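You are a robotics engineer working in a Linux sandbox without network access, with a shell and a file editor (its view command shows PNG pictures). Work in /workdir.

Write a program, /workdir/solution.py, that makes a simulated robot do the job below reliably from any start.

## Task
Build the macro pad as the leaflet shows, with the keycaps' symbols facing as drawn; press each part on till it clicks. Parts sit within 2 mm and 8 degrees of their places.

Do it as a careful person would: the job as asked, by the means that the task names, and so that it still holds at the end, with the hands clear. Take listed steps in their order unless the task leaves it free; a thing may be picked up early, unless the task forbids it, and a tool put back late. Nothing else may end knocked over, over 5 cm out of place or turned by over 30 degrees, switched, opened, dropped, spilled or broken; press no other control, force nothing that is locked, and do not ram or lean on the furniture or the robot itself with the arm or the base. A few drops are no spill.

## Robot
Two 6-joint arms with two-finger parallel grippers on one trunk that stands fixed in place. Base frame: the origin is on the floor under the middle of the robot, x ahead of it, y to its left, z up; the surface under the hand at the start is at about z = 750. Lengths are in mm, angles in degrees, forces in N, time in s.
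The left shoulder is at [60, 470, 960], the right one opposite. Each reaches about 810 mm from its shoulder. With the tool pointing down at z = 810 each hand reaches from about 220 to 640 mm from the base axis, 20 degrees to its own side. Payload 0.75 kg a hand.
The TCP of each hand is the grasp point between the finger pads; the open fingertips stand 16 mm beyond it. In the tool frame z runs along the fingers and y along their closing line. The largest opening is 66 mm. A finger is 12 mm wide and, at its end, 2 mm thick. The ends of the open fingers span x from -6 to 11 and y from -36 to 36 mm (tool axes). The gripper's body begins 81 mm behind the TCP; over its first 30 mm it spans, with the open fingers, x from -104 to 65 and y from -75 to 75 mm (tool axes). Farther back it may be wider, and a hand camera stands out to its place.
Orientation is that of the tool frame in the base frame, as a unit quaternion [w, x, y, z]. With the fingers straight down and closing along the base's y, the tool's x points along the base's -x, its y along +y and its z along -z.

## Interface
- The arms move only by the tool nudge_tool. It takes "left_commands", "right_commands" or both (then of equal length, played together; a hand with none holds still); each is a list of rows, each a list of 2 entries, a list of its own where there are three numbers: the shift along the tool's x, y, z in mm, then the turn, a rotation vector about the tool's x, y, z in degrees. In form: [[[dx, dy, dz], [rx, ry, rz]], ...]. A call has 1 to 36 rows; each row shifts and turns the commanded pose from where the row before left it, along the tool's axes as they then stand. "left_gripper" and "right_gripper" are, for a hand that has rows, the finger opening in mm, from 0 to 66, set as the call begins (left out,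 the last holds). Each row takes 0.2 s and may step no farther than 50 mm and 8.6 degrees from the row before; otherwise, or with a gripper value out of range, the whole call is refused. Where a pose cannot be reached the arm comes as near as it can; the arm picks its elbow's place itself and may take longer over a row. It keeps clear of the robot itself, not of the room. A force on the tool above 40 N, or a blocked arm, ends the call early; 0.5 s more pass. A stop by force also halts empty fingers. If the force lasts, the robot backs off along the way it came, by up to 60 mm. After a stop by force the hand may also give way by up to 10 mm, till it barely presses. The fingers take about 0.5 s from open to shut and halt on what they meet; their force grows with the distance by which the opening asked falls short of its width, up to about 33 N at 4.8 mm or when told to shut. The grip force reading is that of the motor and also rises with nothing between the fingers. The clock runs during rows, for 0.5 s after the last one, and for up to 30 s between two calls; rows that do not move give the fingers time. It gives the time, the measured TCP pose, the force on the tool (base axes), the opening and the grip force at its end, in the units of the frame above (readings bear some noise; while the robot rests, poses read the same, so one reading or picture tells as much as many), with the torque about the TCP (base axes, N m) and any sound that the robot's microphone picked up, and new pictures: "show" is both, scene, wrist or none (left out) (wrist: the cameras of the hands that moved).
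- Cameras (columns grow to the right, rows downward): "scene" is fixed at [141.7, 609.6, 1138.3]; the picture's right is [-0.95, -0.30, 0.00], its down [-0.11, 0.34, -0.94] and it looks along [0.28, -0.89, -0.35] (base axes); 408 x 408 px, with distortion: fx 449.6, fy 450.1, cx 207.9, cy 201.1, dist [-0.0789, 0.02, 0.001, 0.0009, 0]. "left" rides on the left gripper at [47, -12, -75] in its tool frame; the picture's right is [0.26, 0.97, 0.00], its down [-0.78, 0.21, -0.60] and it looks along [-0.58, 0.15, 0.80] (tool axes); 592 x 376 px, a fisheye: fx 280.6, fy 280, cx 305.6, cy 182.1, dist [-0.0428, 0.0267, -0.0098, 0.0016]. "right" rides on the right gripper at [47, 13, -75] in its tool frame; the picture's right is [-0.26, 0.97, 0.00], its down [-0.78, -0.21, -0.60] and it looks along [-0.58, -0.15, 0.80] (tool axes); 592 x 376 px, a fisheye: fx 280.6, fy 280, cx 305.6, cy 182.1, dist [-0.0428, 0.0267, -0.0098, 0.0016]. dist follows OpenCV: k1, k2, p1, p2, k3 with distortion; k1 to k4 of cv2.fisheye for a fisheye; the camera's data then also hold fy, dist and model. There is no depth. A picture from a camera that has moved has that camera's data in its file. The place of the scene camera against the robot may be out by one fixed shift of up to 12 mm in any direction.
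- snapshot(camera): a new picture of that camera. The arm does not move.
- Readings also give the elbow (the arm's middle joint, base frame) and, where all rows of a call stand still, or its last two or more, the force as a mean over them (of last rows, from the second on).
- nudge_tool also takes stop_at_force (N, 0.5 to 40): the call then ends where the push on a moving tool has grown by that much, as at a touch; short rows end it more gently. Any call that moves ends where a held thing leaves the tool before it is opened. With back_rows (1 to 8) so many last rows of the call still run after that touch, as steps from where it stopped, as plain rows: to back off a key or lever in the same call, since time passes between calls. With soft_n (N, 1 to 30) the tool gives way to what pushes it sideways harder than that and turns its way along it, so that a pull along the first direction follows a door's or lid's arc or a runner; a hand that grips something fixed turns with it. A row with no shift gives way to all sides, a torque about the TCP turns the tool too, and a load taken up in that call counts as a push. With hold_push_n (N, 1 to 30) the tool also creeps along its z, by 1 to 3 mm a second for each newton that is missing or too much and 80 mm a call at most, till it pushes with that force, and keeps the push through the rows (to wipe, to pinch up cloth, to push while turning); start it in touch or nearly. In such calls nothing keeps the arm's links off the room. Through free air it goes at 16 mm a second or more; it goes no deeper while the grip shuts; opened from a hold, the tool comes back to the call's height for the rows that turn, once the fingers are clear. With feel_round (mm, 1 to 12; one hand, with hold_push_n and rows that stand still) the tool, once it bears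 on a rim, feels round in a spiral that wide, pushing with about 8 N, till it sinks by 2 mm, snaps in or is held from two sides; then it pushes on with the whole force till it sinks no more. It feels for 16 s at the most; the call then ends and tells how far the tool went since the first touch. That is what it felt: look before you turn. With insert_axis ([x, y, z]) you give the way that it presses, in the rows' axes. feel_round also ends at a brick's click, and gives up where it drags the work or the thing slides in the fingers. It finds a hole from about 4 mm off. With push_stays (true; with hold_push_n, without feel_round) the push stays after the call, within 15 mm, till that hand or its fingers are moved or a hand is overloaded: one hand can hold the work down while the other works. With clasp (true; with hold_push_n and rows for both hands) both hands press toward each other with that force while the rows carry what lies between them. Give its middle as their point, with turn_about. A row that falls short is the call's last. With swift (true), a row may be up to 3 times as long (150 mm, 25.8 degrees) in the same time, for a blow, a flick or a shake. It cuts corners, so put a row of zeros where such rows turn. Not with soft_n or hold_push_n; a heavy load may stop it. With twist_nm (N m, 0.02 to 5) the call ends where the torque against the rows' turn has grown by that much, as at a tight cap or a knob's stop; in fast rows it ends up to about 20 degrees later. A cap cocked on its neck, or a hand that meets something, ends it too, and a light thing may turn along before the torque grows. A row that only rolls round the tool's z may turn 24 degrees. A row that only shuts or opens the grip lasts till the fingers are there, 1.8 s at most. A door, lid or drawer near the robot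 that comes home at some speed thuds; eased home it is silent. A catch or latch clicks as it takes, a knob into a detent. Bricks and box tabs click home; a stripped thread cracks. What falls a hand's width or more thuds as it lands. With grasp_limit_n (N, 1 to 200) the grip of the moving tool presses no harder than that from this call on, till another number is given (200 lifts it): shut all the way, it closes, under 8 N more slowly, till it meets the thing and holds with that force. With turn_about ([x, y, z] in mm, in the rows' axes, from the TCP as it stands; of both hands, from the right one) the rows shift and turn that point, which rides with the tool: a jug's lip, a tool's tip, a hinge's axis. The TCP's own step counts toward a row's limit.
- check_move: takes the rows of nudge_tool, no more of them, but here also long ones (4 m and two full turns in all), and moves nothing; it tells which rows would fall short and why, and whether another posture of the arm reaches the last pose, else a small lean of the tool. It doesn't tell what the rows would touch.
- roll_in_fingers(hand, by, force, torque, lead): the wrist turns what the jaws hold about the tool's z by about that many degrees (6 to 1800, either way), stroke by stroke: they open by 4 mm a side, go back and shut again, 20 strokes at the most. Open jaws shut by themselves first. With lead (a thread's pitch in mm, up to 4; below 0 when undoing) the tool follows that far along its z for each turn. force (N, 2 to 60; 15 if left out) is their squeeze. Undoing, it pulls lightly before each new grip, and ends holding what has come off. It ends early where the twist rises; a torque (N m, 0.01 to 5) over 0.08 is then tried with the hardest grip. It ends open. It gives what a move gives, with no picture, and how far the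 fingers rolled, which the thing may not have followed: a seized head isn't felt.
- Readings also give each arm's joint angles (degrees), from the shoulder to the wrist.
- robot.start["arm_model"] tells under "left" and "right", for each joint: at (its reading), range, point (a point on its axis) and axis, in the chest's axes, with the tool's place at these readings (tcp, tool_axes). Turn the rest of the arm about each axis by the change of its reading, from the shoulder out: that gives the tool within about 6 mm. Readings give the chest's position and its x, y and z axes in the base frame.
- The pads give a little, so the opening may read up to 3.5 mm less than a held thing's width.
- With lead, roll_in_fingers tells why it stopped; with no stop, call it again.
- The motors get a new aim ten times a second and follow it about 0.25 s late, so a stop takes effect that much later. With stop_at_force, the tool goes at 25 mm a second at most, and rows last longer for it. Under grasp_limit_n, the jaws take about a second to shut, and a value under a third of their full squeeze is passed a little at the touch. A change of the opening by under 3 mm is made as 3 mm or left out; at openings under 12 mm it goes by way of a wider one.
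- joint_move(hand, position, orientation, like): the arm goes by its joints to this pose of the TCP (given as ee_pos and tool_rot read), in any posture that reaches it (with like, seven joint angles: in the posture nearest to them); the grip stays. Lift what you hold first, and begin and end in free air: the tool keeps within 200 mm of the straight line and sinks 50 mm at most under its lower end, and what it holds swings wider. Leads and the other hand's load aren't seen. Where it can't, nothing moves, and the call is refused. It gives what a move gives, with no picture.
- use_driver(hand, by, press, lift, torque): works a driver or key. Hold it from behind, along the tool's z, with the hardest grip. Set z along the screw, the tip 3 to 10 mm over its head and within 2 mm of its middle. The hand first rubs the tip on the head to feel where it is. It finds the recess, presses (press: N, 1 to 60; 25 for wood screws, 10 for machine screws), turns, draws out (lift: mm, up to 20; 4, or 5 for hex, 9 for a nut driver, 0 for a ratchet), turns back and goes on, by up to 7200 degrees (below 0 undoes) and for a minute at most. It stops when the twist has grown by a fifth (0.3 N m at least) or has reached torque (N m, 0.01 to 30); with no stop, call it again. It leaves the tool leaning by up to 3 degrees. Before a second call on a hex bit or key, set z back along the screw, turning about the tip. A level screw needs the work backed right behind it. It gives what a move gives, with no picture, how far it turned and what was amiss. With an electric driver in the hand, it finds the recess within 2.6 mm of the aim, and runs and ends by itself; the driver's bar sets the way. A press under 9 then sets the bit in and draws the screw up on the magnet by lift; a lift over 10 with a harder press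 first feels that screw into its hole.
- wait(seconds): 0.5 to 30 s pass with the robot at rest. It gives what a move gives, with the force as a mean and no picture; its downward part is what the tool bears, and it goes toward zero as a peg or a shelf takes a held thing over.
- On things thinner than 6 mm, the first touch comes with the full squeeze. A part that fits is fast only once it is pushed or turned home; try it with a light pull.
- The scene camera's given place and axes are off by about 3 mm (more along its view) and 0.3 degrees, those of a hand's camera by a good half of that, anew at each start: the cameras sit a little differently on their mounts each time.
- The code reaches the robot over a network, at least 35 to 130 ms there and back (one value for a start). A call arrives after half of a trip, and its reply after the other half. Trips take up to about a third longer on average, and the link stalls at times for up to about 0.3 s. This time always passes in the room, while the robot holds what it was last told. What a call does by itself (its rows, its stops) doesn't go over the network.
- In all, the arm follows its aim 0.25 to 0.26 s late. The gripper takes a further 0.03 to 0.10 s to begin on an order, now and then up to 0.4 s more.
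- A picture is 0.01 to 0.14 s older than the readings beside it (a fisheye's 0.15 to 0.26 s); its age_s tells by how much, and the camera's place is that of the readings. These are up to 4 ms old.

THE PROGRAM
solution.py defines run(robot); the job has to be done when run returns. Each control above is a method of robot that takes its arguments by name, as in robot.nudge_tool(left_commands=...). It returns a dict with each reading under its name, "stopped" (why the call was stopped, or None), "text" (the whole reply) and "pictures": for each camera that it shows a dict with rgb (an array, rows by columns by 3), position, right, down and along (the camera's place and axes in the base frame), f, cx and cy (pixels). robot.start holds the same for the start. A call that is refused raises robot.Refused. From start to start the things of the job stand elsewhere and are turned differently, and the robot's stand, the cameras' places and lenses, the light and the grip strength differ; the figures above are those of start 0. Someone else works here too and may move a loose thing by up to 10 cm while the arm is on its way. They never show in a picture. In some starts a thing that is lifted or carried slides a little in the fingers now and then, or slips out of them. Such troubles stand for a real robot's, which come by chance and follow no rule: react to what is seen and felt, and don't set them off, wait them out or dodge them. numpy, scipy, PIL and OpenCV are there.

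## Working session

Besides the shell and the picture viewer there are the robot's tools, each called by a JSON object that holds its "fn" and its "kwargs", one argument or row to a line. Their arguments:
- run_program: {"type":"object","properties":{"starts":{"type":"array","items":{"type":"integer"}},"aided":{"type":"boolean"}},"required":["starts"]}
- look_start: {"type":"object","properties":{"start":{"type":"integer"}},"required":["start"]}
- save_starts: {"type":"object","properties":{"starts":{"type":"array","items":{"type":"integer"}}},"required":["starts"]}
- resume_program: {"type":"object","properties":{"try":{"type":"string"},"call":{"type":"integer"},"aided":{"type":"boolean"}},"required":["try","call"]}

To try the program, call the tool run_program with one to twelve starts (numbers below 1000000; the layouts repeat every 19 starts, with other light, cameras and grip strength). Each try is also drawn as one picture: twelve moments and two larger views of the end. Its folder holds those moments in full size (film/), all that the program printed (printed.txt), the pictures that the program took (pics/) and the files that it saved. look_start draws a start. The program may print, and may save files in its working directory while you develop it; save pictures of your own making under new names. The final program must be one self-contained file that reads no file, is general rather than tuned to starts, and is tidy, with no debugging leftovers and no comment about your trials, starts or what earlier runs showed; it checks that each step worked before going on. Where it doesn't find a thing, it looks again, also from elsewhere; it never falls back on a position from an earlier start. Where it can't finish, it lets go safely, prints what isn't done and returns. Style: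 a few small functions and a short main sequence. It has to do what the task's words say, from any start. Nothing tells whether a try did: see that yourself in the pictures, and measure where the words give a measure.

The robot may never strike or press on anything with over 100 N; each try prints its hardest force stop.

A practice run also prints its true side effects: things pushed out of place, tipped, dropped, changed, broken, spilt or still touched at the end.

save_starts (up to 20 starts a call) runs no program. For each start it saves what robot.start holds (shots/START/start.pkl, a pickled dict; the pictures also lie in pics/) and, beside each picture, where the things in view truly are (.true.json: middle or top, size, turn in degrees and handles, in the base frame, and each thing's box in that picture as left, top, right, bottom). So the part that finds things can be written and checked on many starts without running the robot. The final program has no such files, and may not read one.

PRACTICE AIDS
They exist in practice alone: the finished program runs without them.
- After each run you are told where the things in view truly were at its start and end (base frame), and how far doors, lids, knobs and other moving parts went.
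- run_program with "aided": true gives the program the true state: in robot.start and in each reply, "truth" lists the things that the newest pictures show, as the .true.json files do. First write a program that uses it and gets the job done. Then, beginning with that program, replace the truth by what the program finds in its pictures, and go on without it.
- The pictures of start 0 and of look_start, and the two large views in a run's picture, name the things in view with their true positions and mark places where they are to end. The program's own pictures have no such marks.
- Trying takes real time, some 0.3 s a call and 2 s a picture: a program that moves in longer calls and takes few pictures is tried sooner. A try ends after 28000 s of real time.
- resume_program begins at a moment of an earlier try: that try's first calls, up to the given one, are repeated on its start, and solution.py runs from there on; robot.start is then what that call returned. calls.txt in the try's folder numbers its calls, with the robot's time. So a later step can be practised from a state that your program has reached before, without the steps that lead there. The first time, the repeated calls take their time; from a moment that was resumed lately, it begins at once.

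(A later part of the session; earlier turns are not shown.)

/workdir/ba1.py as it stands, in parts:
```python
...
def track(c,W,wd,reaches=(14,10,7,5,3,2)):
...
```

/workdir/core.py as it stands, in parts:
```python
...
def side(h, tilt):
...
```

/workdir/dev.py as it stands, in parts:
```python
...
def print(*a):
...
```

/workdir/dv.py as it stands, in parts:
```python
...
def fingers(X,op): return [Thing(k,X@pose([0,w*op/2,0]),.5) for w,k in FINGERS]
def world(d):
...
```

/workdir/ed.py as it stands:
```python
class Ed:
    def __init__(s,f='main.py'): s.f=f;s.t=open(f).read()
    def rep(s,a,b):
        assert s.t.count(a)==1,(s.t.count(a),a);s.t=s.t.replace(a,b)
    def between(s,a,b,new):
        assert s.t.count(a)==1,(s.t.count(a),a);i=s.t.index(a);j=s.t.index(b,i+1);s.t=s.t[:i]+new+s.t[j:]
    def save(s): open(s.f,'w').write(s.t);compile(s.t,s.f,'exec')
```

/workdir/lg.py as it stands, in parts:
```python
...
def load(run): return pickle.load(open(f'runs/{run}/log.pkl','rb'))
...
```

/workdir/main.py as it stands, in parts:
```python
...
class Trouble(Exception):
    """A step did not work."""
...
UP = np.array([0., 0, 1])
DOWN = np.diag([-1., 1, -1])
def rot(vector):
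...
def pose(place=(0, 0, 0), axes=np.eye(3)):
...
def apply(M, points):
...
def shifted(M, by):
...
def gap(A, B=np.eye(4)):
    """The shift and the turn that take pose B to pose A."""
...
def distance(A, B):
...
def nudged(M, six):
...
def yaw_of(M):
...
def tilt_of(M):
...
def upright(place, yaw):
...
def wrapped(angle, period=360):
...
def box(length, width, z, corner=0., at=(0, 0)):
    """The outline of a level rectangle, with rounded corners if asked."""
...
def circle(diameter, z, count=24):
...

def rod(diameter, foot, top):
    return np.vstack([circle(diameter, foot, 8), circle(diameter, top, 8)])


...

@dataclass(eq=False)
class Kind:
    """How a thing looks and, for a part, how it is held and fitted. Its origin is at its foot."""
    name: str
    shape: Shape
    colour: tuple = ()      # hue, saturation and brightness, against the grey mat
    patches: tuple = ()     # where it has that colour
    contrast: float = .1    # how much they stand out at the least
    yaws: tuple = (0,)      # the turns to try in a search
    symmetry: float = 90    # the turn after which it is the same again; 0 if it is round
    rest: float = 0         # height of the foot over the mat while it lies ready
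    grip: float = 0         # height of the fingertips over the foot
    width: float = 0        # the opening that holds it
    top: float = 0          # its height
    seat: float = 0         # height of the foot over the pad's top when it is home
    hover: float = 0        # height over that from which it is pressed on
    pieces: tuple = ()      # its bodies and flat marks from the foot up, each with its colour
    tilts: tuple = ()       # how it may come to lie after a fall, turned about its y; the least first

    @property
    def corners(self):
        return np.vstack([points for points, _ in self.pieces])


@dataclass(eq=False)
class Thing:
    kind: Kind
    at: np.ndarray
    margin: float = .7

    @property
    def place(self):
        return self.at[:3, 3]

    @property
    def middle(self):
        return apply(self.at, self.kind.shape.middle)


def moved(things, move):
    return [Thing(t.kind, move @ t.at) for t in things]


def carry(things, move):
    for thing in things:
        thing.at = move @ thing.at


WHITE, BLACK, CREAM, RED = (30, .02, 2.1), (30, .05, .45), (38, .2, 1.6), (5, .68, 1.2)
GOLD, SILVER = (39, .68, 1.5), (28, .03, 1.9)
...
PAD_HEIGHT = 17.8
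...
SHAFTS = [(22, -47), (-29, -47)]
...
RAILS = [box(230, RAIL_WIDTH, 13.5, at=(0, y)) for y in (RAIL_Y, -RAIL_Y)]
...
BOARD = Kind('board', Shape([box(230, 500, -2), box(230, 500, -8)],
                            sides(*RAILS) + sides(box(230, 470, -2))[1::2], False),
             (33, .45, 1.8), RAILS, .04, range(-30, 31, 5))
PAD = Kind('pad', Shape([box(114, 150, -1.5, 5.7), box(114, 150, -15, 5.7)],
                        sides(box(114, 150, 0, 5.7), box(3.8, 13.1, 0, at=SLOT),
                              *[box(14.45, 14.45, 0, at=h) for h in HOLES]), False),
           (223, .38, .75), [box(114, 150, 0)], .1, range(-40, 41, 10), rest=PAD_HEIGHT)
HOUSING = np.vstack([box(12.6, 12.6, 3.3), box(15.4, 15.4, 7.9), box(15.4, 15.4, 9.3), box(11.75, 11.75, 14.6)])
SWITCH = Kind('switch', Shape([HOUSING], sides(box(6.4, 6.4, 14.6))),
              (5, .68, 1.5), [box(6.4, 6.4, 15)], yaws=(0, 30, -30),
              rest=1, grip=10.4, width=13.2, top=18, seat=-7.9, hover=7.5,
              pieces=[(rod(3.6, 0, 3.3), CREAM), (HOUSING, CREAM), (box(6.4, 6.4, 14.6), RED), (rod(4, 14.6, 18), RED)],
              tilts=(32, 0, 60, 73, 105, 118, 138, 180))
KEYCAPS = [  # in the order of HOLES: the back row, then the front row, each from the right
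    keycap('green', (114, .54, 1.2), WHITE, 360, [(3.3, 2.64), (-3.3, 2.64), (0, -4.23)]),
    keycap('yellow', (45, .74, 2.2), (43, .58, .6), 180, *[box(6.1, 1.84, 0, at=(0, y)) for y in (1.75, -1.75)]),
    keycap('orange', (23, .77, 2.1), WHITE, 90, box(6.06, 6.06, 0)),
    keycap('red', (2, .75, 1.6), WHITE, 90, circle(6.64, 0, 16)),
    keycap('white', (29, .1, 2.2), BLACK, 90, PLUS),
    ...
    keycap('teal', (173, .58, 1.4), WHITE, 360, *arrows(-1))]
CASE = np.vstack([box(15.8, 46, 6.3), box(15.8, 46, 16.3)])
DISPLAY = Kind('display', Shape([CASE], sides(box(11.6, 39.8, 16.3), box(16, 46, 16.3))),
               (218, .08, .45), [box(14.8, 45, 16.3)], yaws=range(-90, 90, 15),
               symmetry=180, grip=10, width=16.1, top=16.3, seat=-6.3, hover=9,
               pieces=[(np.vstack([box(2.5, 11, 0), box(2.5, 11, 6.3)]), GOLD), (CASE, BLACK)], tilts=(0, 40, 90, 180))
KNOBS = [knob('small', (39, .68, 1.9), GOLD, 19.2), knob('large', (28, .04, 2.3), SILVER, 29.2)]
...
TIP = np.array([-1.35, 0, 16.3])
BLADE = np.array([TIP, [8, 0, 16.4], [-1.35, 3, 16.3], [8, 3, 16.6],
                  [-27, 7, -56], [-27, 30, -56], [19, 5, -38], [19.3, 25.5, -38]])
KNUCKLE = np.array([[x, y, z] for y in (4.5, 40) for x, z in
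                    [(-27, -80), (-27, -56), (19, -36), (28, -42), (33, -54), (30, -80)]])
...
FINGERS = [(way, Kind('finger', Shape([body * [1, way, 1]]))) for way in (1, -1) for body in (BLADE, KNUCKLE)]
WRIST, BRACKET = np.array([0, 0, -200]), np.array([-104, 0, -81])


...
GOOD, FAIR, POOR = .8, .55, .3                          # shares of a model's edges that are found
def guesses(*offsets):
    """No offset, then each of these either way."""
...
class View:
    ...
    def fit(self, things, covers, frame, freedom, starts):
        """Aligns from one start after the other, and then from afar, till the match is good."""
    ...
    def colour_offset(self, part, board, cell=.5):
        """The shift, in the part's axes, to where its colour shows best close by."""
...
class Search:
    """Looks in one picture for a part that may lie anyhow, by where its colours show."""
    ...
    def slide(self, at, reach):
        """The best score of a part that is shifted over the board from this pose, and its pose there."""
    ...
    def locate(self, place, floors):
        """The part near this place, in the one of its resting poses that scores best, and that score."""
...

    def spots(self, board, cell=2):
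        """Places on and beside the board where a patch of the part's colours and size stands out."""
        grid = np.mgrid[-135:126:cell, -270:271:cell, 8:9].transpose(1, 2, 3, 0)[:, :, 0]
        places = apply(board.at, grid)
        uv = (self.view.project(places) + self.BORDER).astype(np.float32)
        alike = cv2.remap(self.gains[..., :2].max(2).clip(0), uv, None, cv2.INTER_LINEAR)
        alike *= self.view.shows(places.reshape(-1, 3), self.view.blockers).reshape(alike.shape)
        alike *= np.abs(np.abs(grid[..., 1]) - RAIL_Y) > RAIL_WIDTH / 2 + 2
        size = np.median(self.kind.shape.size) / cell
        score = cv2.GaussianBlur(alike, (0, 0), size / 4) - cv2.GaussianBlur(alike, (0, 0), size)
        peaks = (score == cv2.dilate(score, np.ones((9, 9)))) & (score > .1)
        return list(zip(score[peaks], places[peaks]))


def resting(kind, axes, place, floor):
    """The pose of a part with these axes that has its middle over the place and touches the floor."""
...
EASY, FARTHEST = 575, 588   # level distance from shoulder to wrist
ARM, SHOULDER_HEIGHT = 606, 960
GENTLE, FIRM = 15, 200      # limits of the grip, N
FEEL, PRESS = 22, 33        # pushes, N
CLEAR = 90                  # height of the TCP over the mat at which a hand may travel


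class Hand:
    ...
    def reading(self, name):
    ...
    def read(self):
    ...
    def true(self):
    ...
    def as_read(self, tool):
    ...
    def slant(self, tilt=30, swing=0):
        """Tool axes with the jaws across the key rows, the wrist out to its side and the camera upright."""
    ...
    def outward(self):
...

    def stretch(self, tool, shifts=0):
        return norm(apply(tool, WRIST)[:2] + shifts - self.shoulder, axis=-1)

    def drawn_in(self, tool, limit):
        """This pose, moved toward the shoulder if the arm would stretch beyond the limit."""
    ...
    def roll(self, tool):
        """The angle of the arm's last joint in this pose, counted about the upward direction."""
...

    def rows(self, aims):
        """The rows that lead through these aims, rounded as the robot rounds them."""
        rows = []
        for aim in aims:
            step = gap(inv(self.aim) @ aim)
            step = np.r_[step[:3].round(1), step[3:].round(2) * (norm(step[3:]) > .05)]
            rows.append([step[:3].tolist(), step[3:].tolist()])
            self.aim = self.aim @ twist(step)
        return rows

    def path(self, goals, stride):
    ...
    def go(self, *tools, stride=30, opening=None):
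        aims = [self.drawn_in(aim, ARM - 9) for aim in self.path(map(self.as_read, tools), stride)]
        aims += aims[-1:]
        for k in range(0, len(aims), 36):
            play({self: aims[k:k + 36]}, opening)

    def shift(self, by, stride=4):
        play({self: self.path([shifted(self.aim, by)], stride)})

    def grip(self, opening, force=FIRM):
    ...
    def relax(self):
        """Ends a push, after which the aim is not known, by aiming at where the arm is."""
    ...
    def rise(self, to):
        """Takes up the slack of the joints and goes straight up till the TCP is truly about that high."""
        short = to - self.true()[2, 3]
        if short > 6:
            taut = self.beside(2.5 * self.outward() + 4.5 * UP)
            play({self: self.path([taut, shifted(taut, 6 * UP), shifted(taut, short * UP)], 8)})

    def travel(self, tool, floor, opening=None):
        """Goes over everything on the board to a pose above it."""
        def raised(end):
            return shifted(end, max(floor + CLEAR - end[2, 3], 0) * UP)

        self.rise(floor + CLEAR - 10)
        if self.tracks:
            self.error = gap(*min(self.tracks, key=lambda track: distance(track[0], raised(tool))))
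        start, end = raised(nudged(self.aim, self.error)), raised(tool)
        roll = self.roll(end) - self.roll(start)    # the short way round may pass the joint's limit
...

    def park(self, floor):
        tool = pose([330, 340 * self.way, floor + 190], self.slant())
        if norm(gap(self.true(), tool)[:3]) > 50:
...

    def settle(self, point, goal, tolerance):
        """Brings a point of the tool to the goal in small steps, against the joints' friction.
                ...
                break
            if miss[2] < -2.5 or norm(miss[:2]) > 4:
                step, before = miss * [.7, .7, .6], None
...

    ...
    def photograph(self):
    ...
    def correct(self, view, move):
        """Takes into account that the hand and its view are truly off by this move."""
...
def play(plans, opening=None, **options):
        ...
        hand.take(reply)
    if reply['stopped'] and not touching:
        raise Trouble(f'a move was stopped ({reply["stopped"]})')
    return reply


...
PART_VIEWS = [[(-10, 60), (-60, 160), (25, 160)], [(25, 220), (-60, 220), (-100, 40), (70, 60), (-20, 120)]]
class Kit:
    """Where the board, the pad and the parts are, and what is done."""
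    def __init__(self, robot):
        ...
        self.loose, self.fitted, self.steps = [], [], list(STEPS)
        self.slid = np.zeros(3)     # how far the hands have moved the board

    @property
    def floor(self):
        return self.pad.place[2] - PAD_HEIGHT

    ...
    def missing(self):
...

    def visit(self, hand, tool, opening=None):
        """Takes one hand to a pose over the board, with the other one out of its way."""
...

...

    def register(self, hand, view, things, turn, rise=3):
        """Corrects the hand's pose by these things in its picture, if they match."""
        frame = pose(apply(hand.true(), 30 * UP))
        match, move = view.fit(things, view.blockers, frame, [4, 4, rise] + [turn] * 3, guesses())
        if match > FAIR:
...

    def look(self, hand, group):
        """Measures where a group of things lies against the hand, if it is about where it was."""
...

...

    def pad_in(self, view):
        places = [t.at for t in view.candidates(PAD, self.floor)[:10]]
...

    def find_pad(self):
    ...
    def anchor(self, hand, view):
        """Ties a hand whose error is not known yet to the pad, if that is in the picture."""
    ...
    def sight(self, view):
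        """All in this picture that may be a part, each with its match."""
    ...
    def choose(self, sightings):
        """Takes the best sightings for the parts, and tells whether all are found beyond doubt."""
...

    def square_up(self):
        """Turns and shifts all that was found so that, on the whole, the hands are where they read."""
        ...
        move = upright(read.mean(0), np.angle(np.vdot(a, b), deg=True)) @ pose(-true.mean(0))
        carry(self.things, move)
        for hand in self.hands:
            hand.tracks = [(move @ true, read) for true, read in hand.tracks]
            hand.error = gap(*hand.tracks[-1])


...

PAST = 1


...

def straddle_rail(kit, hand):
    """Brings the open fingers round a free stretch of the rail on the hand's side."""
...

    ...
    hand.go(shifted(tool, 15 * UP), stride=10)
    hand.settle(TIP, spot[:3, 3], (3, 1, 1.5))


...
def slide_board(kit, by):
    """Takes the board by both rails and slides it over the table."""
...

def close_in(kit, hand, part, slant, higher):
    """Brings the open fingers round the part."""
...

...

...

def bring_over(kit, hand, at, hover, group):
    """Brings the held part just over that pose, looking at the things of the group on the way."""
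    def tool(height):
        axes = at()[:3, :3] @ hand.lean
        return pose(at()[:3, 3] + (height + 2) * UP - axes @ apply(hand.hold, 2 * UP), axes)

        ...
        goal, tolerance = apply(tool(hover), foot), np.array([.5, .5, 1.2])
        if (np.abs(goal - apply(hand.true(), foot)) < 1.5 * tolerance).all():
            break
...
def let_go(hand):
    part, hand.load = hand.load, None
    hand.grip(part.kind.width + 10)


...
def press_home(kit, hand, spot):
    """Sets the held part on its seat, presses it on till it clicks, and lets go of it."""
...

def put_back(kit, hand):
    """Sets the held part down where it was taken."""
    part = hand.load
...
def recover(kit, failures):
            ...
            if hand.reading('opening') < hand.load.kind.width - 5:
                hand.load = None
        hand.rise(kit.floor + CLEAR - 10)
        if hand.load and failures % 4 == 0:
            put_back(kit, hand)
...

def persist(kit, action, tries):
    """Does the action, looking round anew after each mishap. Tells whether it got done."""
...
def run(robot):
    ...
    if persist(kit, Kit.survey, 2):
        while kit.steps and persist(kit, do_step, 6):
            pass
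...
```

```bash
cd /workdir; cat > e51.py <<'E'
from ed import Ed
e=Ed('main.py')
# ---- models
e.rep('''def rod(diameter, foot, top):
    return np.vstack([circle(diameter, foot, 8), circle(diameter, top, 8)])
''','''def prism(outline, height):
    return np.vstack([outline, outline + height * UP])
''')
e.rep("[(rod(3.6, 0, 3.3), CREAM), (HOUSING, CREAM), (box(6.4, 6.4, 14.6), RED), (rod(4, 14.6, 18), RED)],",
      "[(prism(circle(3.6, 0), 3.3), CREAM), (HOUSING, CREAM),\n                      (box(6.4, 6.4, 14.6), RED), (prism(circle(4, 14.6), 3.4), RED)],")
e.rep("CASE = np.vstack([box(15.8, 46, 6.3), box(15.8, 46, 16.3)])","CASE = prism(box(15.8, 46, 6.3), 10)")
e.rep("(np.vstack([box(2.5, 11, 0), box(2.5, 11, 6.3)]), GOLD)","(prism(box(2.5, 11, 0), 6.3), GOLD)")
e.rep("(33, .45, 1.8), RAILS, .04, range(-30, 31, 5))","(33, .45, 1.8), RAILS, .04, range(-30, 31, 5),\n             pieces=[(prism(box(230, 500, 0), -8), None)] + [(prism(rail, -13.5), None) for rail in RAILS])")
e.rep("range(-40, 41, 10), rest=PAD_HEIGHT)","range(-40, 41, 10), rest=PAD_HEIGHT,\n           pieces=[(prism(box(114, 150, 0), -PAD_HEIGHT), None)] + [(prism(box(8, 8, 0, at=s), 14), None) for s in SHAFTS])")
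e.rep('''        return apply(self.at, self.kind.shape.middle)
''','''        return apply(self.at, self.kind.shape.middle)

    def aside(self, places):
        """How far these places lie outside its outline."""
        shape = self.kind.shape
        return (np.abs(apply(inv(self.at), places) - shape.middle) - shape.size / 2)[..., :2].max(-1)

    def clearance(self, points):
        points = apply(inv(self.at), points)
        return np.min([np.maximum(p.min(0) - points, points - p.max(0)).max(1) for p, _ in self.kind.pieces], axis=0)
''')
e.rep('''WRIST, BRACKET = np.array([0, 0, -200]), np.array([-104, 0, -81])
''','''PALM = np.array([[x, y, -81] for x in np.linspace(-104, 65, 13) for y in range(-75, 76, 15)])
WRIST = np.array([0, 0, -200])


def hand_points(opening):
    """Points on the outside of the fingers and the gripper's body."""
    blade = [BLADE[:4] + share * (BLADE[[4, 6, 5, 7]] - BLADE[:4]) for share in (0, .06, .12, .2, .3, .45, .7, 1)]
    finger = np.vstack(blade + [KNUCKLE]) + [0, opening / 2, 0]
    return np.vstack([finger, finger * [1, -1, 1], PALM])
''')
# ---- hand
e.rep('''    def stretch(self, tool, shifts=0):''','''    def leans(self, kind):
        """The tool's axes, against the pad, with which it may fit a part of this kind."""
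        return [self.slant()] if kind.symmetry else [self.slant(32, swing) for swing in (0, 20)]

    def stretch(self, tool, shifts=0):''')
e.rep('''    def rows(self, aims):''','''    def effort(self, tool):
        """A cost that grows steeply toward the ends of the arm's reach."""
        stretch = self.stretch(tool)
        return stretch / 10 + 5 * max(stretch - EASY + 5, 0) + 5 * max(abs(self.roll(tool)) - 155, 0)

    def reaches(self, tools, floor):
        """Whether the arm can travel to each of these poses in turn and go down to it."""
        aim, way = self.aim, [nudged(self.aim, self.error)]
        for tool in tools:
            way += self.route(way[-1], tool, floor) + [tool]
        rows = self.rows([self.drawn_in(self.as_read(tool), ARM - 9) for tool in way])
        self.aim = aim
        return 'short' not in self.robot.check_move(**{self.side + '_commands': rows})['text']

    def rows(self, aims):''')
e.rep('''        aims += aims[-1:]
        for k in range(0, len(aims), 36):
            play({self: aims[k:k + 36]}, opening)

    def shift(self, by, stride=4):
        play({self: self.path([shifted(self.aim, by)], stride)})
''','''        self.follow(aims + aims[-1:], opening)

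    def follow(self, aims, opening=None):
        for k in range(0, len(aims), 36):
            play({self: aims[k:k + 36]}, opening)

    def shift(self, by, stride=4):
        self.follow(self.path([shifted(self.aim, by)], stride))
''')
e.rep("            play({self: self.path([taut, shifted(taut, 6 * UP), shifted(taut, short * UP)], 8)})","            self.follow(self.path([taut, shifted(taut, 6 * UP), shifted(taut, short * UP)], 8))")
e.between("    def travel(self, tool","    def park(",'''    def route(self, start, end, floor):
        """A way over everything on the board to a pose above the end. A large turn is made with
        the tool upright, and the way round that the last joint allows."""
        start, end = (shifted(M, max(floor + CLEAR - M[2, 3], 0) * UP) for M in (start, end))
        rolls = np.linspace(self.roll(start), self.roll(end), 4)
        if norm(gap(end, start)[3:]) < 50 and np.ptp(rolls) < 120:
            return [start, end]
        x, y, z = (start + end)[:3, 3] / 2
        middle = self.drawn_in(pose([max(x, 340), y, z], DOWN), EASY)
        return [start] + [middle @ upright(0, self.roll(middle) - roll) for roll in rolls] + [end]

    def travel(self, tool, floor, opening=None):
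        self.rise(floor + CLEAR - 10)
        if self.tracks:
            end = self.route(tool, tool, floor)[-1]
            self.error = gap(*min(self.tracks, key=lambda track: distance(track[0], end)))
        self.go(*self.route(nudged(self.aim, self.error), tool, floor), opening=opening)

''')
e.between("    def settle(","            if miss[2] < -2.5",'''    def within(self, miss, tolerance):
        """Whether a miss is small enough across the jaws, along them and in height."""
        across = self.aim[:3, 1]
        return (np.abs(miss @ np.transpose([across, np.cross(across, UP), UP])) < tolerance).all()

    def settle(self, point, goal, tolerance):
        """Brings a point of the tool to the goal in small steps, against the joints' friction.
        Where it bears on something just before, it takes that for the goal's height."""
        before = None
        for _ in range(22):
            over = max(apply(self.true(), point)[2] - goal[2], 0)
            if (self.read() - self.aim)[2, 3] > 11 + over / 3:
                if over > 8:
                    raise Trouble('something is in the way of the hand')
                self.error[2] -= over + 1
                self.shift(2 * self.outward() + 3 * UP)
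            miss = goal - apply(self.true(), point)
            if self.within(miss, tolerance):
                break
''')
e.rep('''    if reply['stopped'] and not touching:
''','''    if 'out of reach' in reply['text']:
        for hand in plans:
            hand.relax()
        if not touching:
            raise Trouble('a pose was out of reach')
    if reply['stopped'] and not touching:
''')
# ---- kit
e.rep('''        self.slid = np.zeros(3)     # how far the hands have moved the board
''','''        self.slid = np.zeros(3)     # how far the hands have moved the board
        self.stands = None          # the parts that lay ready on stands, in the pad's frame
        self.known = []             # the loose parts that should still lie as they were measured
        self.tried = []             # the tool poses of earlier grasps
''')
e.between("    def visit(","    def register(",'''    def crowding(self, tool, opening, but=None):
        """By how much a hand in this pose would come too near to anything."""
        points = hand_points(opening)
        margin, points = 1.2 + norm(points - TIP, axis=1) / 35, apply(tool, points)
        room = np.min([points[:, 2] - self.floor + 8] + [t.clearance(points) for t in self.things if t is not but], 0)
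        return max((margin - room).max(), 0)

    def make_way(self, hand):
        for other in self.hands:
            if other is not hand:
                other.park(self.floor)

    def visit(self, hand, tool, opening=None):
        """Takes one hand to a pose over the board, with the other one out of its way."""
        self.make_way(hand)
        hand.travel(tool, self.floor, None if hand.load else opening)

    def look_from(self, hand, place):
        """A picture from this place, or from as near to it as the arm reaches."""
        self.visit(hand, hand.drawn_in(pose([max(place[0], 270), *place[1:]], hand.slant()), EASY), 55)
        return hand.photograph()

    def search(self, view, kind, near):
        others = [t for t in self.loose + self.fitted if t in self.loose or t.kind is kind]
        return Search(view, kind, near.middle, self.board, self.pad, [t for t in others if t is not near])

''')
e.rep("[4, 4, rise] + [turn] * 3, guesses())","[4, 4, rise] + [turn] * 3, guesses(*wide))")
e.rep("def register(self, hand, view, things, turn, rise=3):","def register(self, hand, view, things, turn, rise=3, wide=()):")
e.between("    def look(self, hand, group):","    def pad_in(",'''    def orient(self, hand):
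        """A picture by which a hand in a new posture finds where it truly is."""
        view = hand.photograph()
        self.register(hand, view, self.built + self.loose, 1.5, wide=6 * np.eye(6)[:2])
        return view

    def measure(self, view, group):
        """The match and the move that bring a group of things onto the picture."""
        first = group[0]
        covers = view.blockers + [t for t in self.things if t not in group]
        ray = first.middle - view.at[:3, 3]
        rise = 1 if first.kind in (PAD, SWITCH) else .01
        if first.kind in KNOBS or first in self.loose and norm(ray[:2]) > -ray[2] / 2:
            rise = 4
        if tilt_of(first.at) > 15:
            at = self.search(view, first.kind, first).slide(first.at, 10)[1]
            starts = [gap(at, first.at), np.zeros(6)]
            return view.fit(group, covers, pose(first.middle), (3, 3, rise, 2, 2, 4), starts)
        starts = guesses(*3 * np.eye(6)[:2])
        if first.kind in [SWITCH] + KEYCAPS + KNOBS:
            starts = [view.colour_offset(first, self.board)]
        return view.fit(group, covers, first.at, (3, 3, rise, .01, .01, 6), starts)

    def look(self, hand, group):
        """Measures where a group of things lies against the hand, if it is about where it was."""
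        view, first = hand.photograph(), group[0]
        high = hand.true()[2, 3] > self.floor + 65
        if first is self.board:
            self.register(hand, view, self.things, 3)
        else:   # one small part tells too little about the height
            self.register(hand, view, self.built + self.loose, .6, 1 if first is self.pad or high else .01)
        match, move = self.measure(view, group)
        if match < (FAIR if first is self.pad or high and first.kind is not DISPLAY else POOR):
            raise Trouble(f'the {first.kind.name} is not where it was')
        if match > FAIR:
            seen = apply(move, first.middle)
            way = seen - view.at[:3, 3]
            glare = first.kind in KNOBS and norm(way[:2]) < -way[2] / 2     # it changes a knob's size
            level = pose((way / way[2] if glare else UP) * (first.middle - seen)[2])
            if not glare:
                hand.correct(view, level)
            carry(group, level @ move)
        return view

    def survey(self):
        """Finds the pad, the board and all parts that are still to be fitted."""
        pad = self.pad.at
        self.board, self.loose = None, []
        for hand in self.hands:
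            hand.tracks = []
        self.find_pad()
        views = self.look_round()
        self.square_up(views)
        if self.stands is None:
            self.stands = moved([t for t in self.loose if t.kind in (SWITCH, DISPLAY)], inv(self.pad.at))
        else:
            known = self.known + moved(self.known, self.pad.at @ inv(pad))
            self.loose = [t for t in self.loose if any(self.same(t, k) for k in known)]
        self.known = list(self.loose)
        for kind in self.missing():
            self.hunt(kind, views)

    def look_round(self):
        """Finds the board and the upright parts on it, and gives the pictures."""
        views, sightings, sure = [], [], False
        for places in PART_VIEWS:
            for hand, (x, y) in itertools.product(self.hands, places):
                first = not hand.tracks
                if first or places is PART_VIEWS[0] or not sure:
                    view = self.look_from(hand, apply(self.pad.at, [x, y * hand.way, 115]))
                    if self.anchor(hand, view) if first else self.register(hand, view, self.things, 1.5):
                        views.append(view)
                        sightings += self.sight(view)
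                        sure = self.choose(sightings)
        if not self.board or not all(hand.tracks for hand in self.hands):
            raise Trouble('the board was not found')
        return views

    def squared(self, part):
        """Of the poses in which the part is the same, the one that is turned least against the pad."""
        turn = yaw_of(inv(self.pad.at) @ part.at)
        return part.at @ upright(0, (wrapped(turn, part.kind.symmetry) if part.kind.symmetry else 0) - turn)

    def same(self, a, b):
        return a.kind is b.kind and (np.abs(gap(self.squared(a), self.squared(b))) < [6, 6, 6, 12, 12, 12]).all()

    def hunt(self, kind, views):
        """Finds a part that has fallen or been moved: first where its colours show, then from above."""
        spots = [spot for view in views
                 for spot in self.search(view, kind, Thing(kind, view.at)).spots(self.board, self.fitted)]
        found = []
        for _, place in sorted(spots, key=lambda spot: -spot[0]):
            if len(found) < 5 and all(f[0] < .75 and norm((place - f[2])[:2]) > 14 for f in found):
                found.append((*self.inspect(kind, place), place))
        if found:
            self.accept(*max(found, key=lambda f: f[0])[:2])

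    def inspect(self, kind, place):
        """Looks from above at how a part lies near this place. Gives a score and the part."""
        hand = min(self.hands, key=lambda h: h.stretch(pose(place, h.slant())) + 1000 * bool(h.load))
        self.visit(hand, hand.drawn_in(pose([max(place[0], 270), *place[1:]], hand.slant()), EASY), 55)
        tops = [(self.floor - 8, -99)] + [(t.place[2] + t.kind.top, t.aside(place)) for t in [self.board] + self.built]
        lowest = max(z for z, aside in tops if aside < -8)
        floors = {round(z, 1) for z, aside in tops if aside < 8 and z >= lowest}
        return self.search(self.orient(hand), kind, Thing(kind, pose(place))).locate(place, floors)

    def accept(self, score, part):
        if score > .45:
            self.loose.append(part)
            self.known.append(part)

''')
e.rep("    def square_up(self):","    def square_up(self, views):")
e.rep("        carry(self.things, move)\n        for hand in self.hands:\n            hand.tracks = [(move","        carry(self.things + views + [b for view in views for b in view.blockers], move)\n        for hand in self.hands:\n            hand.tracks = [(move")
e.rep("    def spots(self, board, cell=2):","    def spots(self, board, fitted, cell=2):")
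e.rep("        size = np.median(self.kind.shape.size) / cell\n","        for thing in fitted:\n            alike[thing.aside(places) < 0] /= 2\n        size = np.median(self.kind.shape.size) / cell\n")
# ---- job
e.between("PAST = 1\n","def straddle_rail(",'''@dataclass(eq=False)
class Grasp:
    """A way to take a part."""
    hand: Hand
    part: Thing
    at: np.ndarray          # the part's pose, out of those in which it is the same
    tool: np.ndarray
    opening: float
    cost: float
    lean: np.ndarray = None     # the tool's axes at the seat; None if the part is only to be turned
    then: tuple = ()            # where the tool goes next


def tool_for(kind, at, lean):
    """The tool's pose that holds a part at this pose, with the lower corner of the tips just past its middle."""
    past = lean[:, 0] * [1, 1, 0]
    return at @ pose(kind.grip * UP + past / norm(past) - lean @ TIP, lean)


def fitting_grasps(kit, part, spot):
    """The ways to take the part so that it can be fitted."""
    kind = part.kind
    for hand in kit.hands:
        for lean, yaw in itertools.product(hand.leans(kind), range(0, 360, kind.symmetry or 30)):
            at = kit.squared(part) @ upright(0, yaw)
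            take, put = (tool_for(kind, M, lean) for M in (at, kit.seat(kind, spot)))
            if abs(take[2, 1]) < .26 and tilt_of(take) > 135 and max(map(hand.stretch, (take, put))) < FARTHEST:
                cost = max(map(hand.effort, (take, put))) + norm(gap(take, put)[3:]) / 2
                for play in (11, 7.5):
                    if kit.crowding(take, kind.width + play, part) < .5:
                        yield Grasp(hand, part, at, take, kind.width + play, cost - play, lean, (put,))
                        break


def turning_grasps(kit, part):
    """The ways to take the part anyhow. The best let the hand set it down the most upright."""
    kind, R = part.kind, part.at[:3, :3]
    lowest = apply(part.at, kind.corners)[:, 2].min()
    turn = wrapped(yaw_of(inv(part.at) @ kit.pad.at), kind.symmetry or 1)
    for hand, swing, tilt in itertools.product(kit.hands, range(0, 360, 15), (-42, -25, 0, 30)):
        axes = rot((swing + yaw_of(R[:, 1:])) * UP) @ hand.slant(tilt)
        tool = pose(part.middle - axes @ (BLADE[:2].mean(0) - 3 * UP), axes)
        tool = shifted(tool, max(lowest + 1.7 - apply(tool, BLADE[:2])[:, 2].min(), 0) * UP)
        across = np.abs(axes[:, 1] @ R)
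        skew = np.degrees(np.arccos(min(across[:2].max() if kind.symmetry else norm(across[:2]), 1)))
        left = min(off_rest(kind, hand.slant(t) @ axes.T @ R) for t in PUT_TILTS)
        cost = hand.effort(tool) + left + 2 * skew + abs(tilt) / 6 + abs(hand.roll(tool) + turn / 2) / 10
        width = np.ptp(kind.shape.solid @ R.T @ axes[:, 1])
        for play in (9, 5) if hand.stretch(tool) < FARTHEST and width < 55 else ():
            crowding = kit.crowding(tool, width + play, part)
            yield Grasp(hand, part, part.at, tool, width + play, cost + 30 * crowding - 2 * play)


def off_rest(kind, axes):
    return abs(tilt_of(axes) - kind.tilts[0])


def best_grasp(kit, grasps):
    """The cheapest grasp that the arm can reach. One that was tried before counts as dearer."""
    def cost(grasp):
        return grasp.cost + 40 * sum(distance(grasp.tool, tool) < 20 for tool in kit.tried)

    for grasp in sorted(grasps, key=cost)[:12]:
        kit.make_way(grasp.hand)
        if grasp.hand.reaches([grasp.tool, *grasp.then], kit.floor):
            return grasp


def pairs(kit):
    """The steps that are left, each with a loose part for it. Fallen parts come first."""
    parts = sorted(kit.loose, key=lambda part: (tilt_of(part.at) < 15 and kit.pad.aside(part.place) > 0,
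                                                -norm(part.place - kit.pad.place)))
    for kind, spot in kit.steps:
        part = next((p for p in parts if p.kind is kind), None)
        if part:
            parts.remove(part)
            yield part, spot


def least_stretch(kit, part, spot, shifts):
    """How far an arm has to stretch for a part and its seat, for each of these shifts of the board."""
    free, crowded = [], []
    for hand in kit.hands:
        for lean in hand.leans(part.kind):
            take, put = (tool_for(part.kind, at, lean)
                         for at in (pose(part.place, kit.pad.at[:3, :3]), kit.seat(part.kind, spot)))
            near = (kit.pad.clearance(apply(take, PALM)) < 25).any()
            (crowded if near else free).append(np.maximum(hand.stretch(take, shifts), hand.stretch(put, shifts)))
    return np.min(free or crowded, axis=0)


def bring_within_reach(kit):
    """Slides the board no farther than it takes for the arms to reach every part and its seat."""
    shifts = np.vstack([[0, 0], np.mgrid[-70:-9:5, -90:91:5].reshape(2, -1).T - kit.slid[:2]])
    worst = np.max([least_stretch(kit, part, spot, shifts) for part, spot in pairs(kit)], axis=0)
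    best = np.argmin(norm(shifts, axis=1) + 10 * (worst - EASY).clip(0))
    if worst[0] > max(worst[best], EASY) + 7:
        slide_board(kit, np.r_[shifts[best], 0])


''')
e.rep("hand.settle(TIP, spot[:3, 3], (3, 1, 1.5))","hand.settle(TIP, spot[:3, 3], (1, 3, 1.5))")
e.between("def close_in(","def bring_over(",'''def close_in(kit, hand, part, hold):
    """Brings the open fingers round the part, so that it has this pose in the tool frame."""
    hand.go(shifted(part.at @ inv(hold), 14 * UP), stride=10)
    for _ in range(4):
        kit.look(hand, [part])
        goal, tolerance = apply(part.at @ inv(hold), TIP), np.array([.35, 1, .8])
        if hand.within(goal - apply(hand.true(), TIP), 1.3 * tolerance):
            break
        hand.settle(TIP, goal, tolerance)


def pick(kit, grasp):
    """Takes a part, and checks by the opening that it sits right between the fingers."""
    hand, part, kind = grasp.hand, grasp.part, grasp.part.kind
    part.at, hold = grasp.at, inv(grasp.tool) @ grasp.at
    kit.known = [t for t in kit.known if t is not part]
    kit.tried.append(grasp.tool)
    kit.visit(hand, grasp.tool, grasp.opening)
    if grasp.lean is not None and norm(gap(grasp.tool, grasp.then[0])[3:]) < 20:
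        kit.look(hand, [part])
    else:
        kit.orient(hand)
        hand.go(shifted(grasp.tool, 32 * UP), stride=10)
        kit.look(hand, [part])
    for _ in range(3):
        close_in(kit, hand, part, hold)
        hand.hold = inv(hand.true()) @ part.at
        hand.hold[1, 3] -= apply(hand.hold, kind.grip * UP)[1]
        hand.grip(0, GENTLE)
        wider = hand.reading('opening') - kind.width
        if hand.reading('opening') > 8 if grasp.lean is None else abs(wider) < .8:
            kit.loose.remove(part)
            hand.load, hand.lean, hand.clicked = part, grasp.lean, False
            return hand
        hand.grip(grasp.opening)
        hold = hold @ pose(-np.sign(wider) * UP)
    raise Trouble(f'the {kind.name} was not gripped')


''')
e.rep('''        axes = at()[:3, :3] @ hand.lean
''','''        askew = np.degrees(np.cross(hand.lean @ hand.hold[:3, 2], UP))    # the seat rights a small tilt itself
        axes = at()[:3, :3] @ rot(askew * max(1 - 7 / (norm(askew) + 1e-9), 0)) @ hand.lean
''')
e.rep("        if (np.abs(goal - apply(hand.true(), foot)) < 1.5 * tolerance).all():","        if hand.within(goal - apply(hand.true(), foot), 1.5 * tolerance):")
e.rep('''    part, hand.load = hand.load, None
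    hand.grip(part.kind.width + 10)
''','''    hand.load = None
    hand.grip(min(hand.reading('opening') + 11, 66))
''')
e.between("def put_back(","def persist(",'''def free_places(kit, kind):
    """Places on the mat with room round them, from which a hand can take a part to its seat, with their costs."""
    places = apply(kit.board.at, np.mgrid[-80:81:16, -200:201:16, 0:1].reshape(3, -1).T)
    room = np.min([t.aside(places) for t in kit.built + kit.loose + moved(kit.stands, kit.pad.at)], axis=0)
    seat = kit.seat(*kit.steps[0])
    stretch = np.min([norm(places[:, :2] - hand.shoulder, axis=1).clip(hand.stretch(tool_for(kind, seat, hand.slant())))
                      for hand in kit.hands], axis=0)
    costs = 3 * (32 - room).clip(0) + (stretch - 540).clip(0) + (290 - places[:, 0]).clip(0)
    return zip(costs, places)


def resting_tools(kit, hand):
    """The tool poses that set the held part down, the best first: upright, turned right and clear of all else."""
    kind, options = hand.load.kind, []
    tilts = sorted(PUT_TILTS, key=lambda tilt: off_rest(kind, hand.slant(tilt) @ hand.hold[:3, :3]))[:2]
    places = sorted(free_places(kit, kind), key=lambda p: p[0] + norm(p[1] - hand.true()[:3, 3]) / 10)[:12]
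    stands = [t for t in moved(kit.stands, kit.pad.at) if t.kind is kind is DISPLAY]
    for tilt, swing in itertools.product(tilts, range(-180, 180, 15)):
        axes = kit.pad.at[:3, :3] @ hand.slant(tilt, swing) @ hand.hold[:3, :3]
        turn = abs(wrapped(yaw_of(axes) - yaw_of(kit.pad.at), kind.symmetry or 1)) * (kind is not SWITCH)
        cost = off_rest(kind, axes) + turn * (tilt_of(axes) < 50) + abs(swing) / 10
        for extra, place in [(0, stands[0].place)] if stands and tilt_of(axes) < 50 else places:
            tool = resting(kind, axes, place, kit.floor) @ inv(hand.hold)
            options.append((cost + extra + hand.effort(tool), tool))
    options = sorted(options, key=lambda option: option[0])[:150]
    opening = hand.reading('opening') + 11
    return [tool for _, tool in sorted(options, key=lambda o: o[0] + 30 * kit.crowding(o[1], opening))]


def set_down(kit, hand):
    """Sets the held part down where it can be taken better, and looks at how it has come to lie."""
    kind, tools = hand.load.kind, resting_tools(kit, hand)
    kit.make_way(hand)
    tool = next((tool for tool in tools[:40:2] if hand.reaches([tool], kit.floor)), tools[0])
    kit.visit(hand, tool)
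    kit.orient(hand)
    hand.go(shifted(tool, 14 * UP), stride=10)
    kit.register(hand, hand.photograph(), kit.built + kit.loose, .6, 1)
    hand.settle(TIP, apply(tool, TIP) - UP / 2, (2, 2, .8))
    let_go(hand)
    kit.accept(*kit.inspect(kind, apply(tool @ hand.hold, kind.shape.middle)))


def take_next(kit):
    """Takes the next part so that it can be fitted, turning it over first if it lies wrong. Gives the hand."""
    kind = kit.steps[0][0]
    for _ in range(5):
        if not any(part.kind is kind for part in kit.loose):
            raise Trouble(f'the {kind.name} was not found')
        bring_within_reach(kit)
        part, spot = next(pairs(kit))
        grasp = best_grasp(kit, fitting_grasps(kit, part, spot)) or best_grasp(kit, turning_grasps(kit, part))
        if not grasp:
            raise Trouble(f'the {kind.name} is out of reach')
        hand = pick(kit, grasp)
        if hand.lean is not None:
            return hand
        set_down(kit, hand)
    raise Trouble(f'the {kind.name} could not be turned right')


def do_step(kit):
    hand = next((hand for hand in kit.hands if hand.load), None) or take_next(kit)
    press_home(kit, hand, kit.steps[0][1])


def recover(kit, failures):
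    """Finds everything anew, unless a held part is yet to be tried again. One that keeps failing is set down."""
    for hand in kit.hands:
        if hand.load:
            hand.grip(0, GENTLE)
            if hand.reading('opening') < 7:
                hand.load = None
        hand.rise(kit.floor + CLEAR - 10)
    if failures % 2 == 0 or not kit.board or not any(hand.load for hand in kit.hands):
        kit.survey()
    for hand in kit.hands:
        if hand.load and (failures % 3 == 0 or hand.lean is None):
            set_down(kit, hand)


''')
e.rep("            put_back(kit, hand)\n        hand.park","            set_down(kit, hand)\n        hand.park")
e.rep("persist(kit, do_step, 6)","persist(kit, do_step, 9)")
e.rep("CLEAR = 90                  # height of the TCP over the mat at which a hand may travel\n","CLEAR = 90                  # height of the TCP over the mat at which a hand may travel\nPUT_TILTS = (36, 30, 20, 10, 0, -10, -20, -30, -40)     # of the tool that sets a part down\n")
e.save()
E
python e51.py && wc -l main.py && cat > t57.py <<'E'
# planner on the nominal layout and on the strays
from lg import *
class FakeRobot:
    start=pickle.load(open(sorted(glob.glob('shots/*/start.pkl'))[0],'rb'))
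def kit_for(W):
    kit=Kit(FakeRobot());kit.board=[t for t in W if t.kind is BOARD][0];kit.pad=[t for t in W if t.kind is PAD][0];kit.loose=[t for t in W if t.kind not in(PAD,BOARD)]
    kit.stands=moved([t for t in world([0,0,0]) if t.kind in(SWITCH,DISPLAY)],inv(world([0,0,0])[1].at));return kit
if __name__=='__main__':
  for d in [(0,0),(-50,50),(150,50),(100,0),(50,-49),(0,150),(100,100),(150,0),(0,-49),(50,100)]:
    kit=kit_for(world([*d,0]));s=''
    import main
    def sb(kit,by):
        global s;s+=f' SLIDE{by[:2]}';carry(kit.things,pose(by));kit.slid+=by
    main.slide_board=sb
    while kit.steps:
        bring_within_reach(kit);part,spot=next(pairs(kit));G=sorted(fitting_grasps(kit,part,spot),key=lambda g:g.cost)
        g=G[0] if G else None
        s+=f' {g.hand.side[0]}{max(g.hand.stretch(g.tool),g.hand.stretch(g.then[0])):.0f}'+(f'/turn{norm(gap(g.tool,g.then[0])[3:]):.0f}' if norm(gap(g.tool,g.then[0])[3:])>1 else '')+('n' if g.opening<part.kind.width+10 else '') if g else ' NONE'
        kit.loose.remove(part);kit.fitted.append(Thing(part.kind,kit.seat(part.kind,spot)));kit.steps.pop(0)
    print(d,s)
E
python t57.py
```

```text
1426 main.py
(0, 0)  SLIDE[-15.  15.] l506 l521 l536 l551 l479 l495 l511 r499 r432 r445 r458 r472 r401 r415 r429 r443 r478 r495/turn30 r541
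(-50, 50)  l457 l472 l487 l502 l431 l446 l462 l478 r432 r446 r461 r476 r404 r419 r435 r451 r477 l540 l513
(150, 50)  SLIDE[-70.  25.] l533 l545 l557 l570 l512 l512 l528 l539 r544 r556 r569 r581 SLIDE[ 0. 15.] r521 r535 r548 r562 l570 l573 l538
(100, 0)  SLIDE[-50.  60.] l519 l532 l545 l559 l492 l501 l515 l530 r511 r523 r536 r549 r479 r492 r506 r520 r557 r560/turn30 l544
(50, -49)  SLIDE[-45.  75.] l511 l525 l540 l554 l483 l498 l513 r520 r455 r467 r480 r494 r423 r436 r450 r465 r501 r512/turn30 r560
(0, 150)  SLIDE[-10. -10.] l422 l434 l447 l460 l402 l402 l418 l430 r526 l541 r556 r572 r500 r516 r532 r548 l468 l475 l444
(100, 100)  SLIDE[-35. -20.] l518 l530 l543 l555 l496 l498 l513 l525 r535 r548 r561 r574 r504 r517 r531 r545 l564 l570 l537
(150, 0)  SLIDE[-70.  75.] l533 l545 l557 l570 l512 l512 l528 l539 r544 r556 r569 r581 SLIDE[ 0. 15.] r521 r535 r548 r562 l570 l573 l538
(0, -49)  SLIDE[-35.  50.] l504 l520 l535 r535 l480 l496 l512 r476 r408 r421 r434 r448 r377 r391 r405 r420 r454 r462/turn30 r520
(50, 100)  l494 l506 l518 l531 l473 l473 l490 l500 r538 r551 r564 r578 r507 r521 r536 r550 l540 l545 l512
```

```bash
cd /workdir; ls runs/032_start25 runs/032_start25/film | head -40; python - <<'E'
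import cv2,glob,numpy as np
fs=sorted(glob.glob('runs/035_start0/film/*'))
ims=[cv2.imread(f) for f in fs[2:10]]
print([i.shape for i in ims])
h=min(i.shape[0] for i in ims);w=min(i.shape[1] for i in ims)
ims=[cv2.resize(i,(480,int(480*h/w))) for i in ims]
cv2.imwrite('v/m.png',np.vstack([np.hstack(ims[:4]),np.hstack(ims[4:8])]))
E
```

```text
runs/032_start25:
calls.txt
dev.txt
film
film.png
log.pkl
pics
printed.txt
solution.py

runs/032_start25/film:
00_0s.png
01_20s.png
02_41s.png
03_65s.png
04_82s.png
05_118s.png
06_141s.png
07_166s.png
08_198s.png
09_247s.png
10_290s.png
11_334s.png
[(400, 640, 3), (400, 640, 3), (400, 640, 3), (400, 640, 3), (400, 640, 3), (400, 640, 3), (400, 640, 3), (400, 640, 3)]
```

View /workdir/v/m.png

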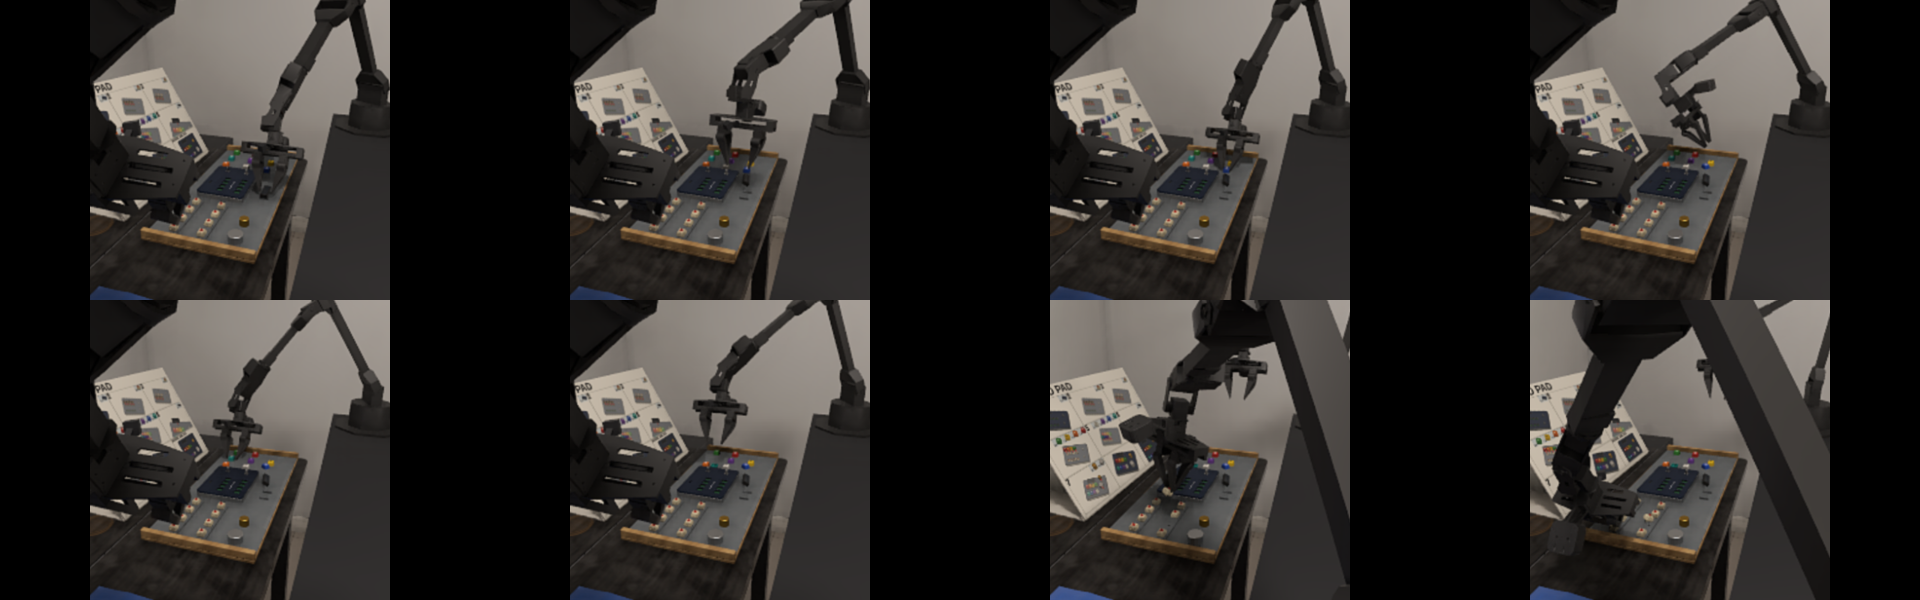

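```bash
cd /workdir; python - <<'E'
import json,glob
seen=set()
for f in sorted(glob.glob('shots/*/pics/*scene*.true.json')+glob.glob('shots/*/*scene*.true.json'))[:3]:
    T=json.load(open(f));T=T if isinstance(T,list) else T.get('things',T)
    print(f,[t['name'] for t in T])
    for t in T:
        if not any(w in t['name'] for w in('switch','keycap','knob')): print('  ',t)
E
python - <<'E'
import sys;sys.path.insert(0,'/workdir')
import cv2
im=cv2.imread('/workdir/runs/035_start0/film/05_'+[f for f in __import__('os').listdir('/workdir/runs/035_start0/film') if f.startswith('05')][0][3:])
cv2.imwrite('/workdir/v/m.png',cv2.resize(im[:,120:520],None,fx=2.5,fy=2.5,interpolation=cv2.INTER_CUBIC))
E
```

```text
shots/0/pics/000_scene.true.json ['key switch', 'key switch', 'key switch', 'key switch', 'key switch', 'key switch', 'key switch', 'key switch', 'red keycap', 'orange keycap', 'yellow keycap', 'green keycap', 'teal keycap', 'blue keycap', 'purple keycap', 'white keycap']
shots/1/pics/000_scene.true.json ['key switch', 'key switch', 'key switch', 'key switch', 'key switch', 'key switch', 'key switch', 'key switch', 'red keycap', 'orange keycap', 'yellow keycap', 'green keycap', 'teal keycap', 'blue keycap', 'purple keycap', 'white keycap']
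shots/10/pics/000_scene.true.json ['key switch', 'key switch', 'key switch', 'key switch', 'key switch', 'key switch', 'key switch', 'key switch', 'red keycap', 'orange keycap', 'yellow keycap', 'green keycap', 'teal keycap', 'blue keycap', 'purple keycap', 'white keycap']
```

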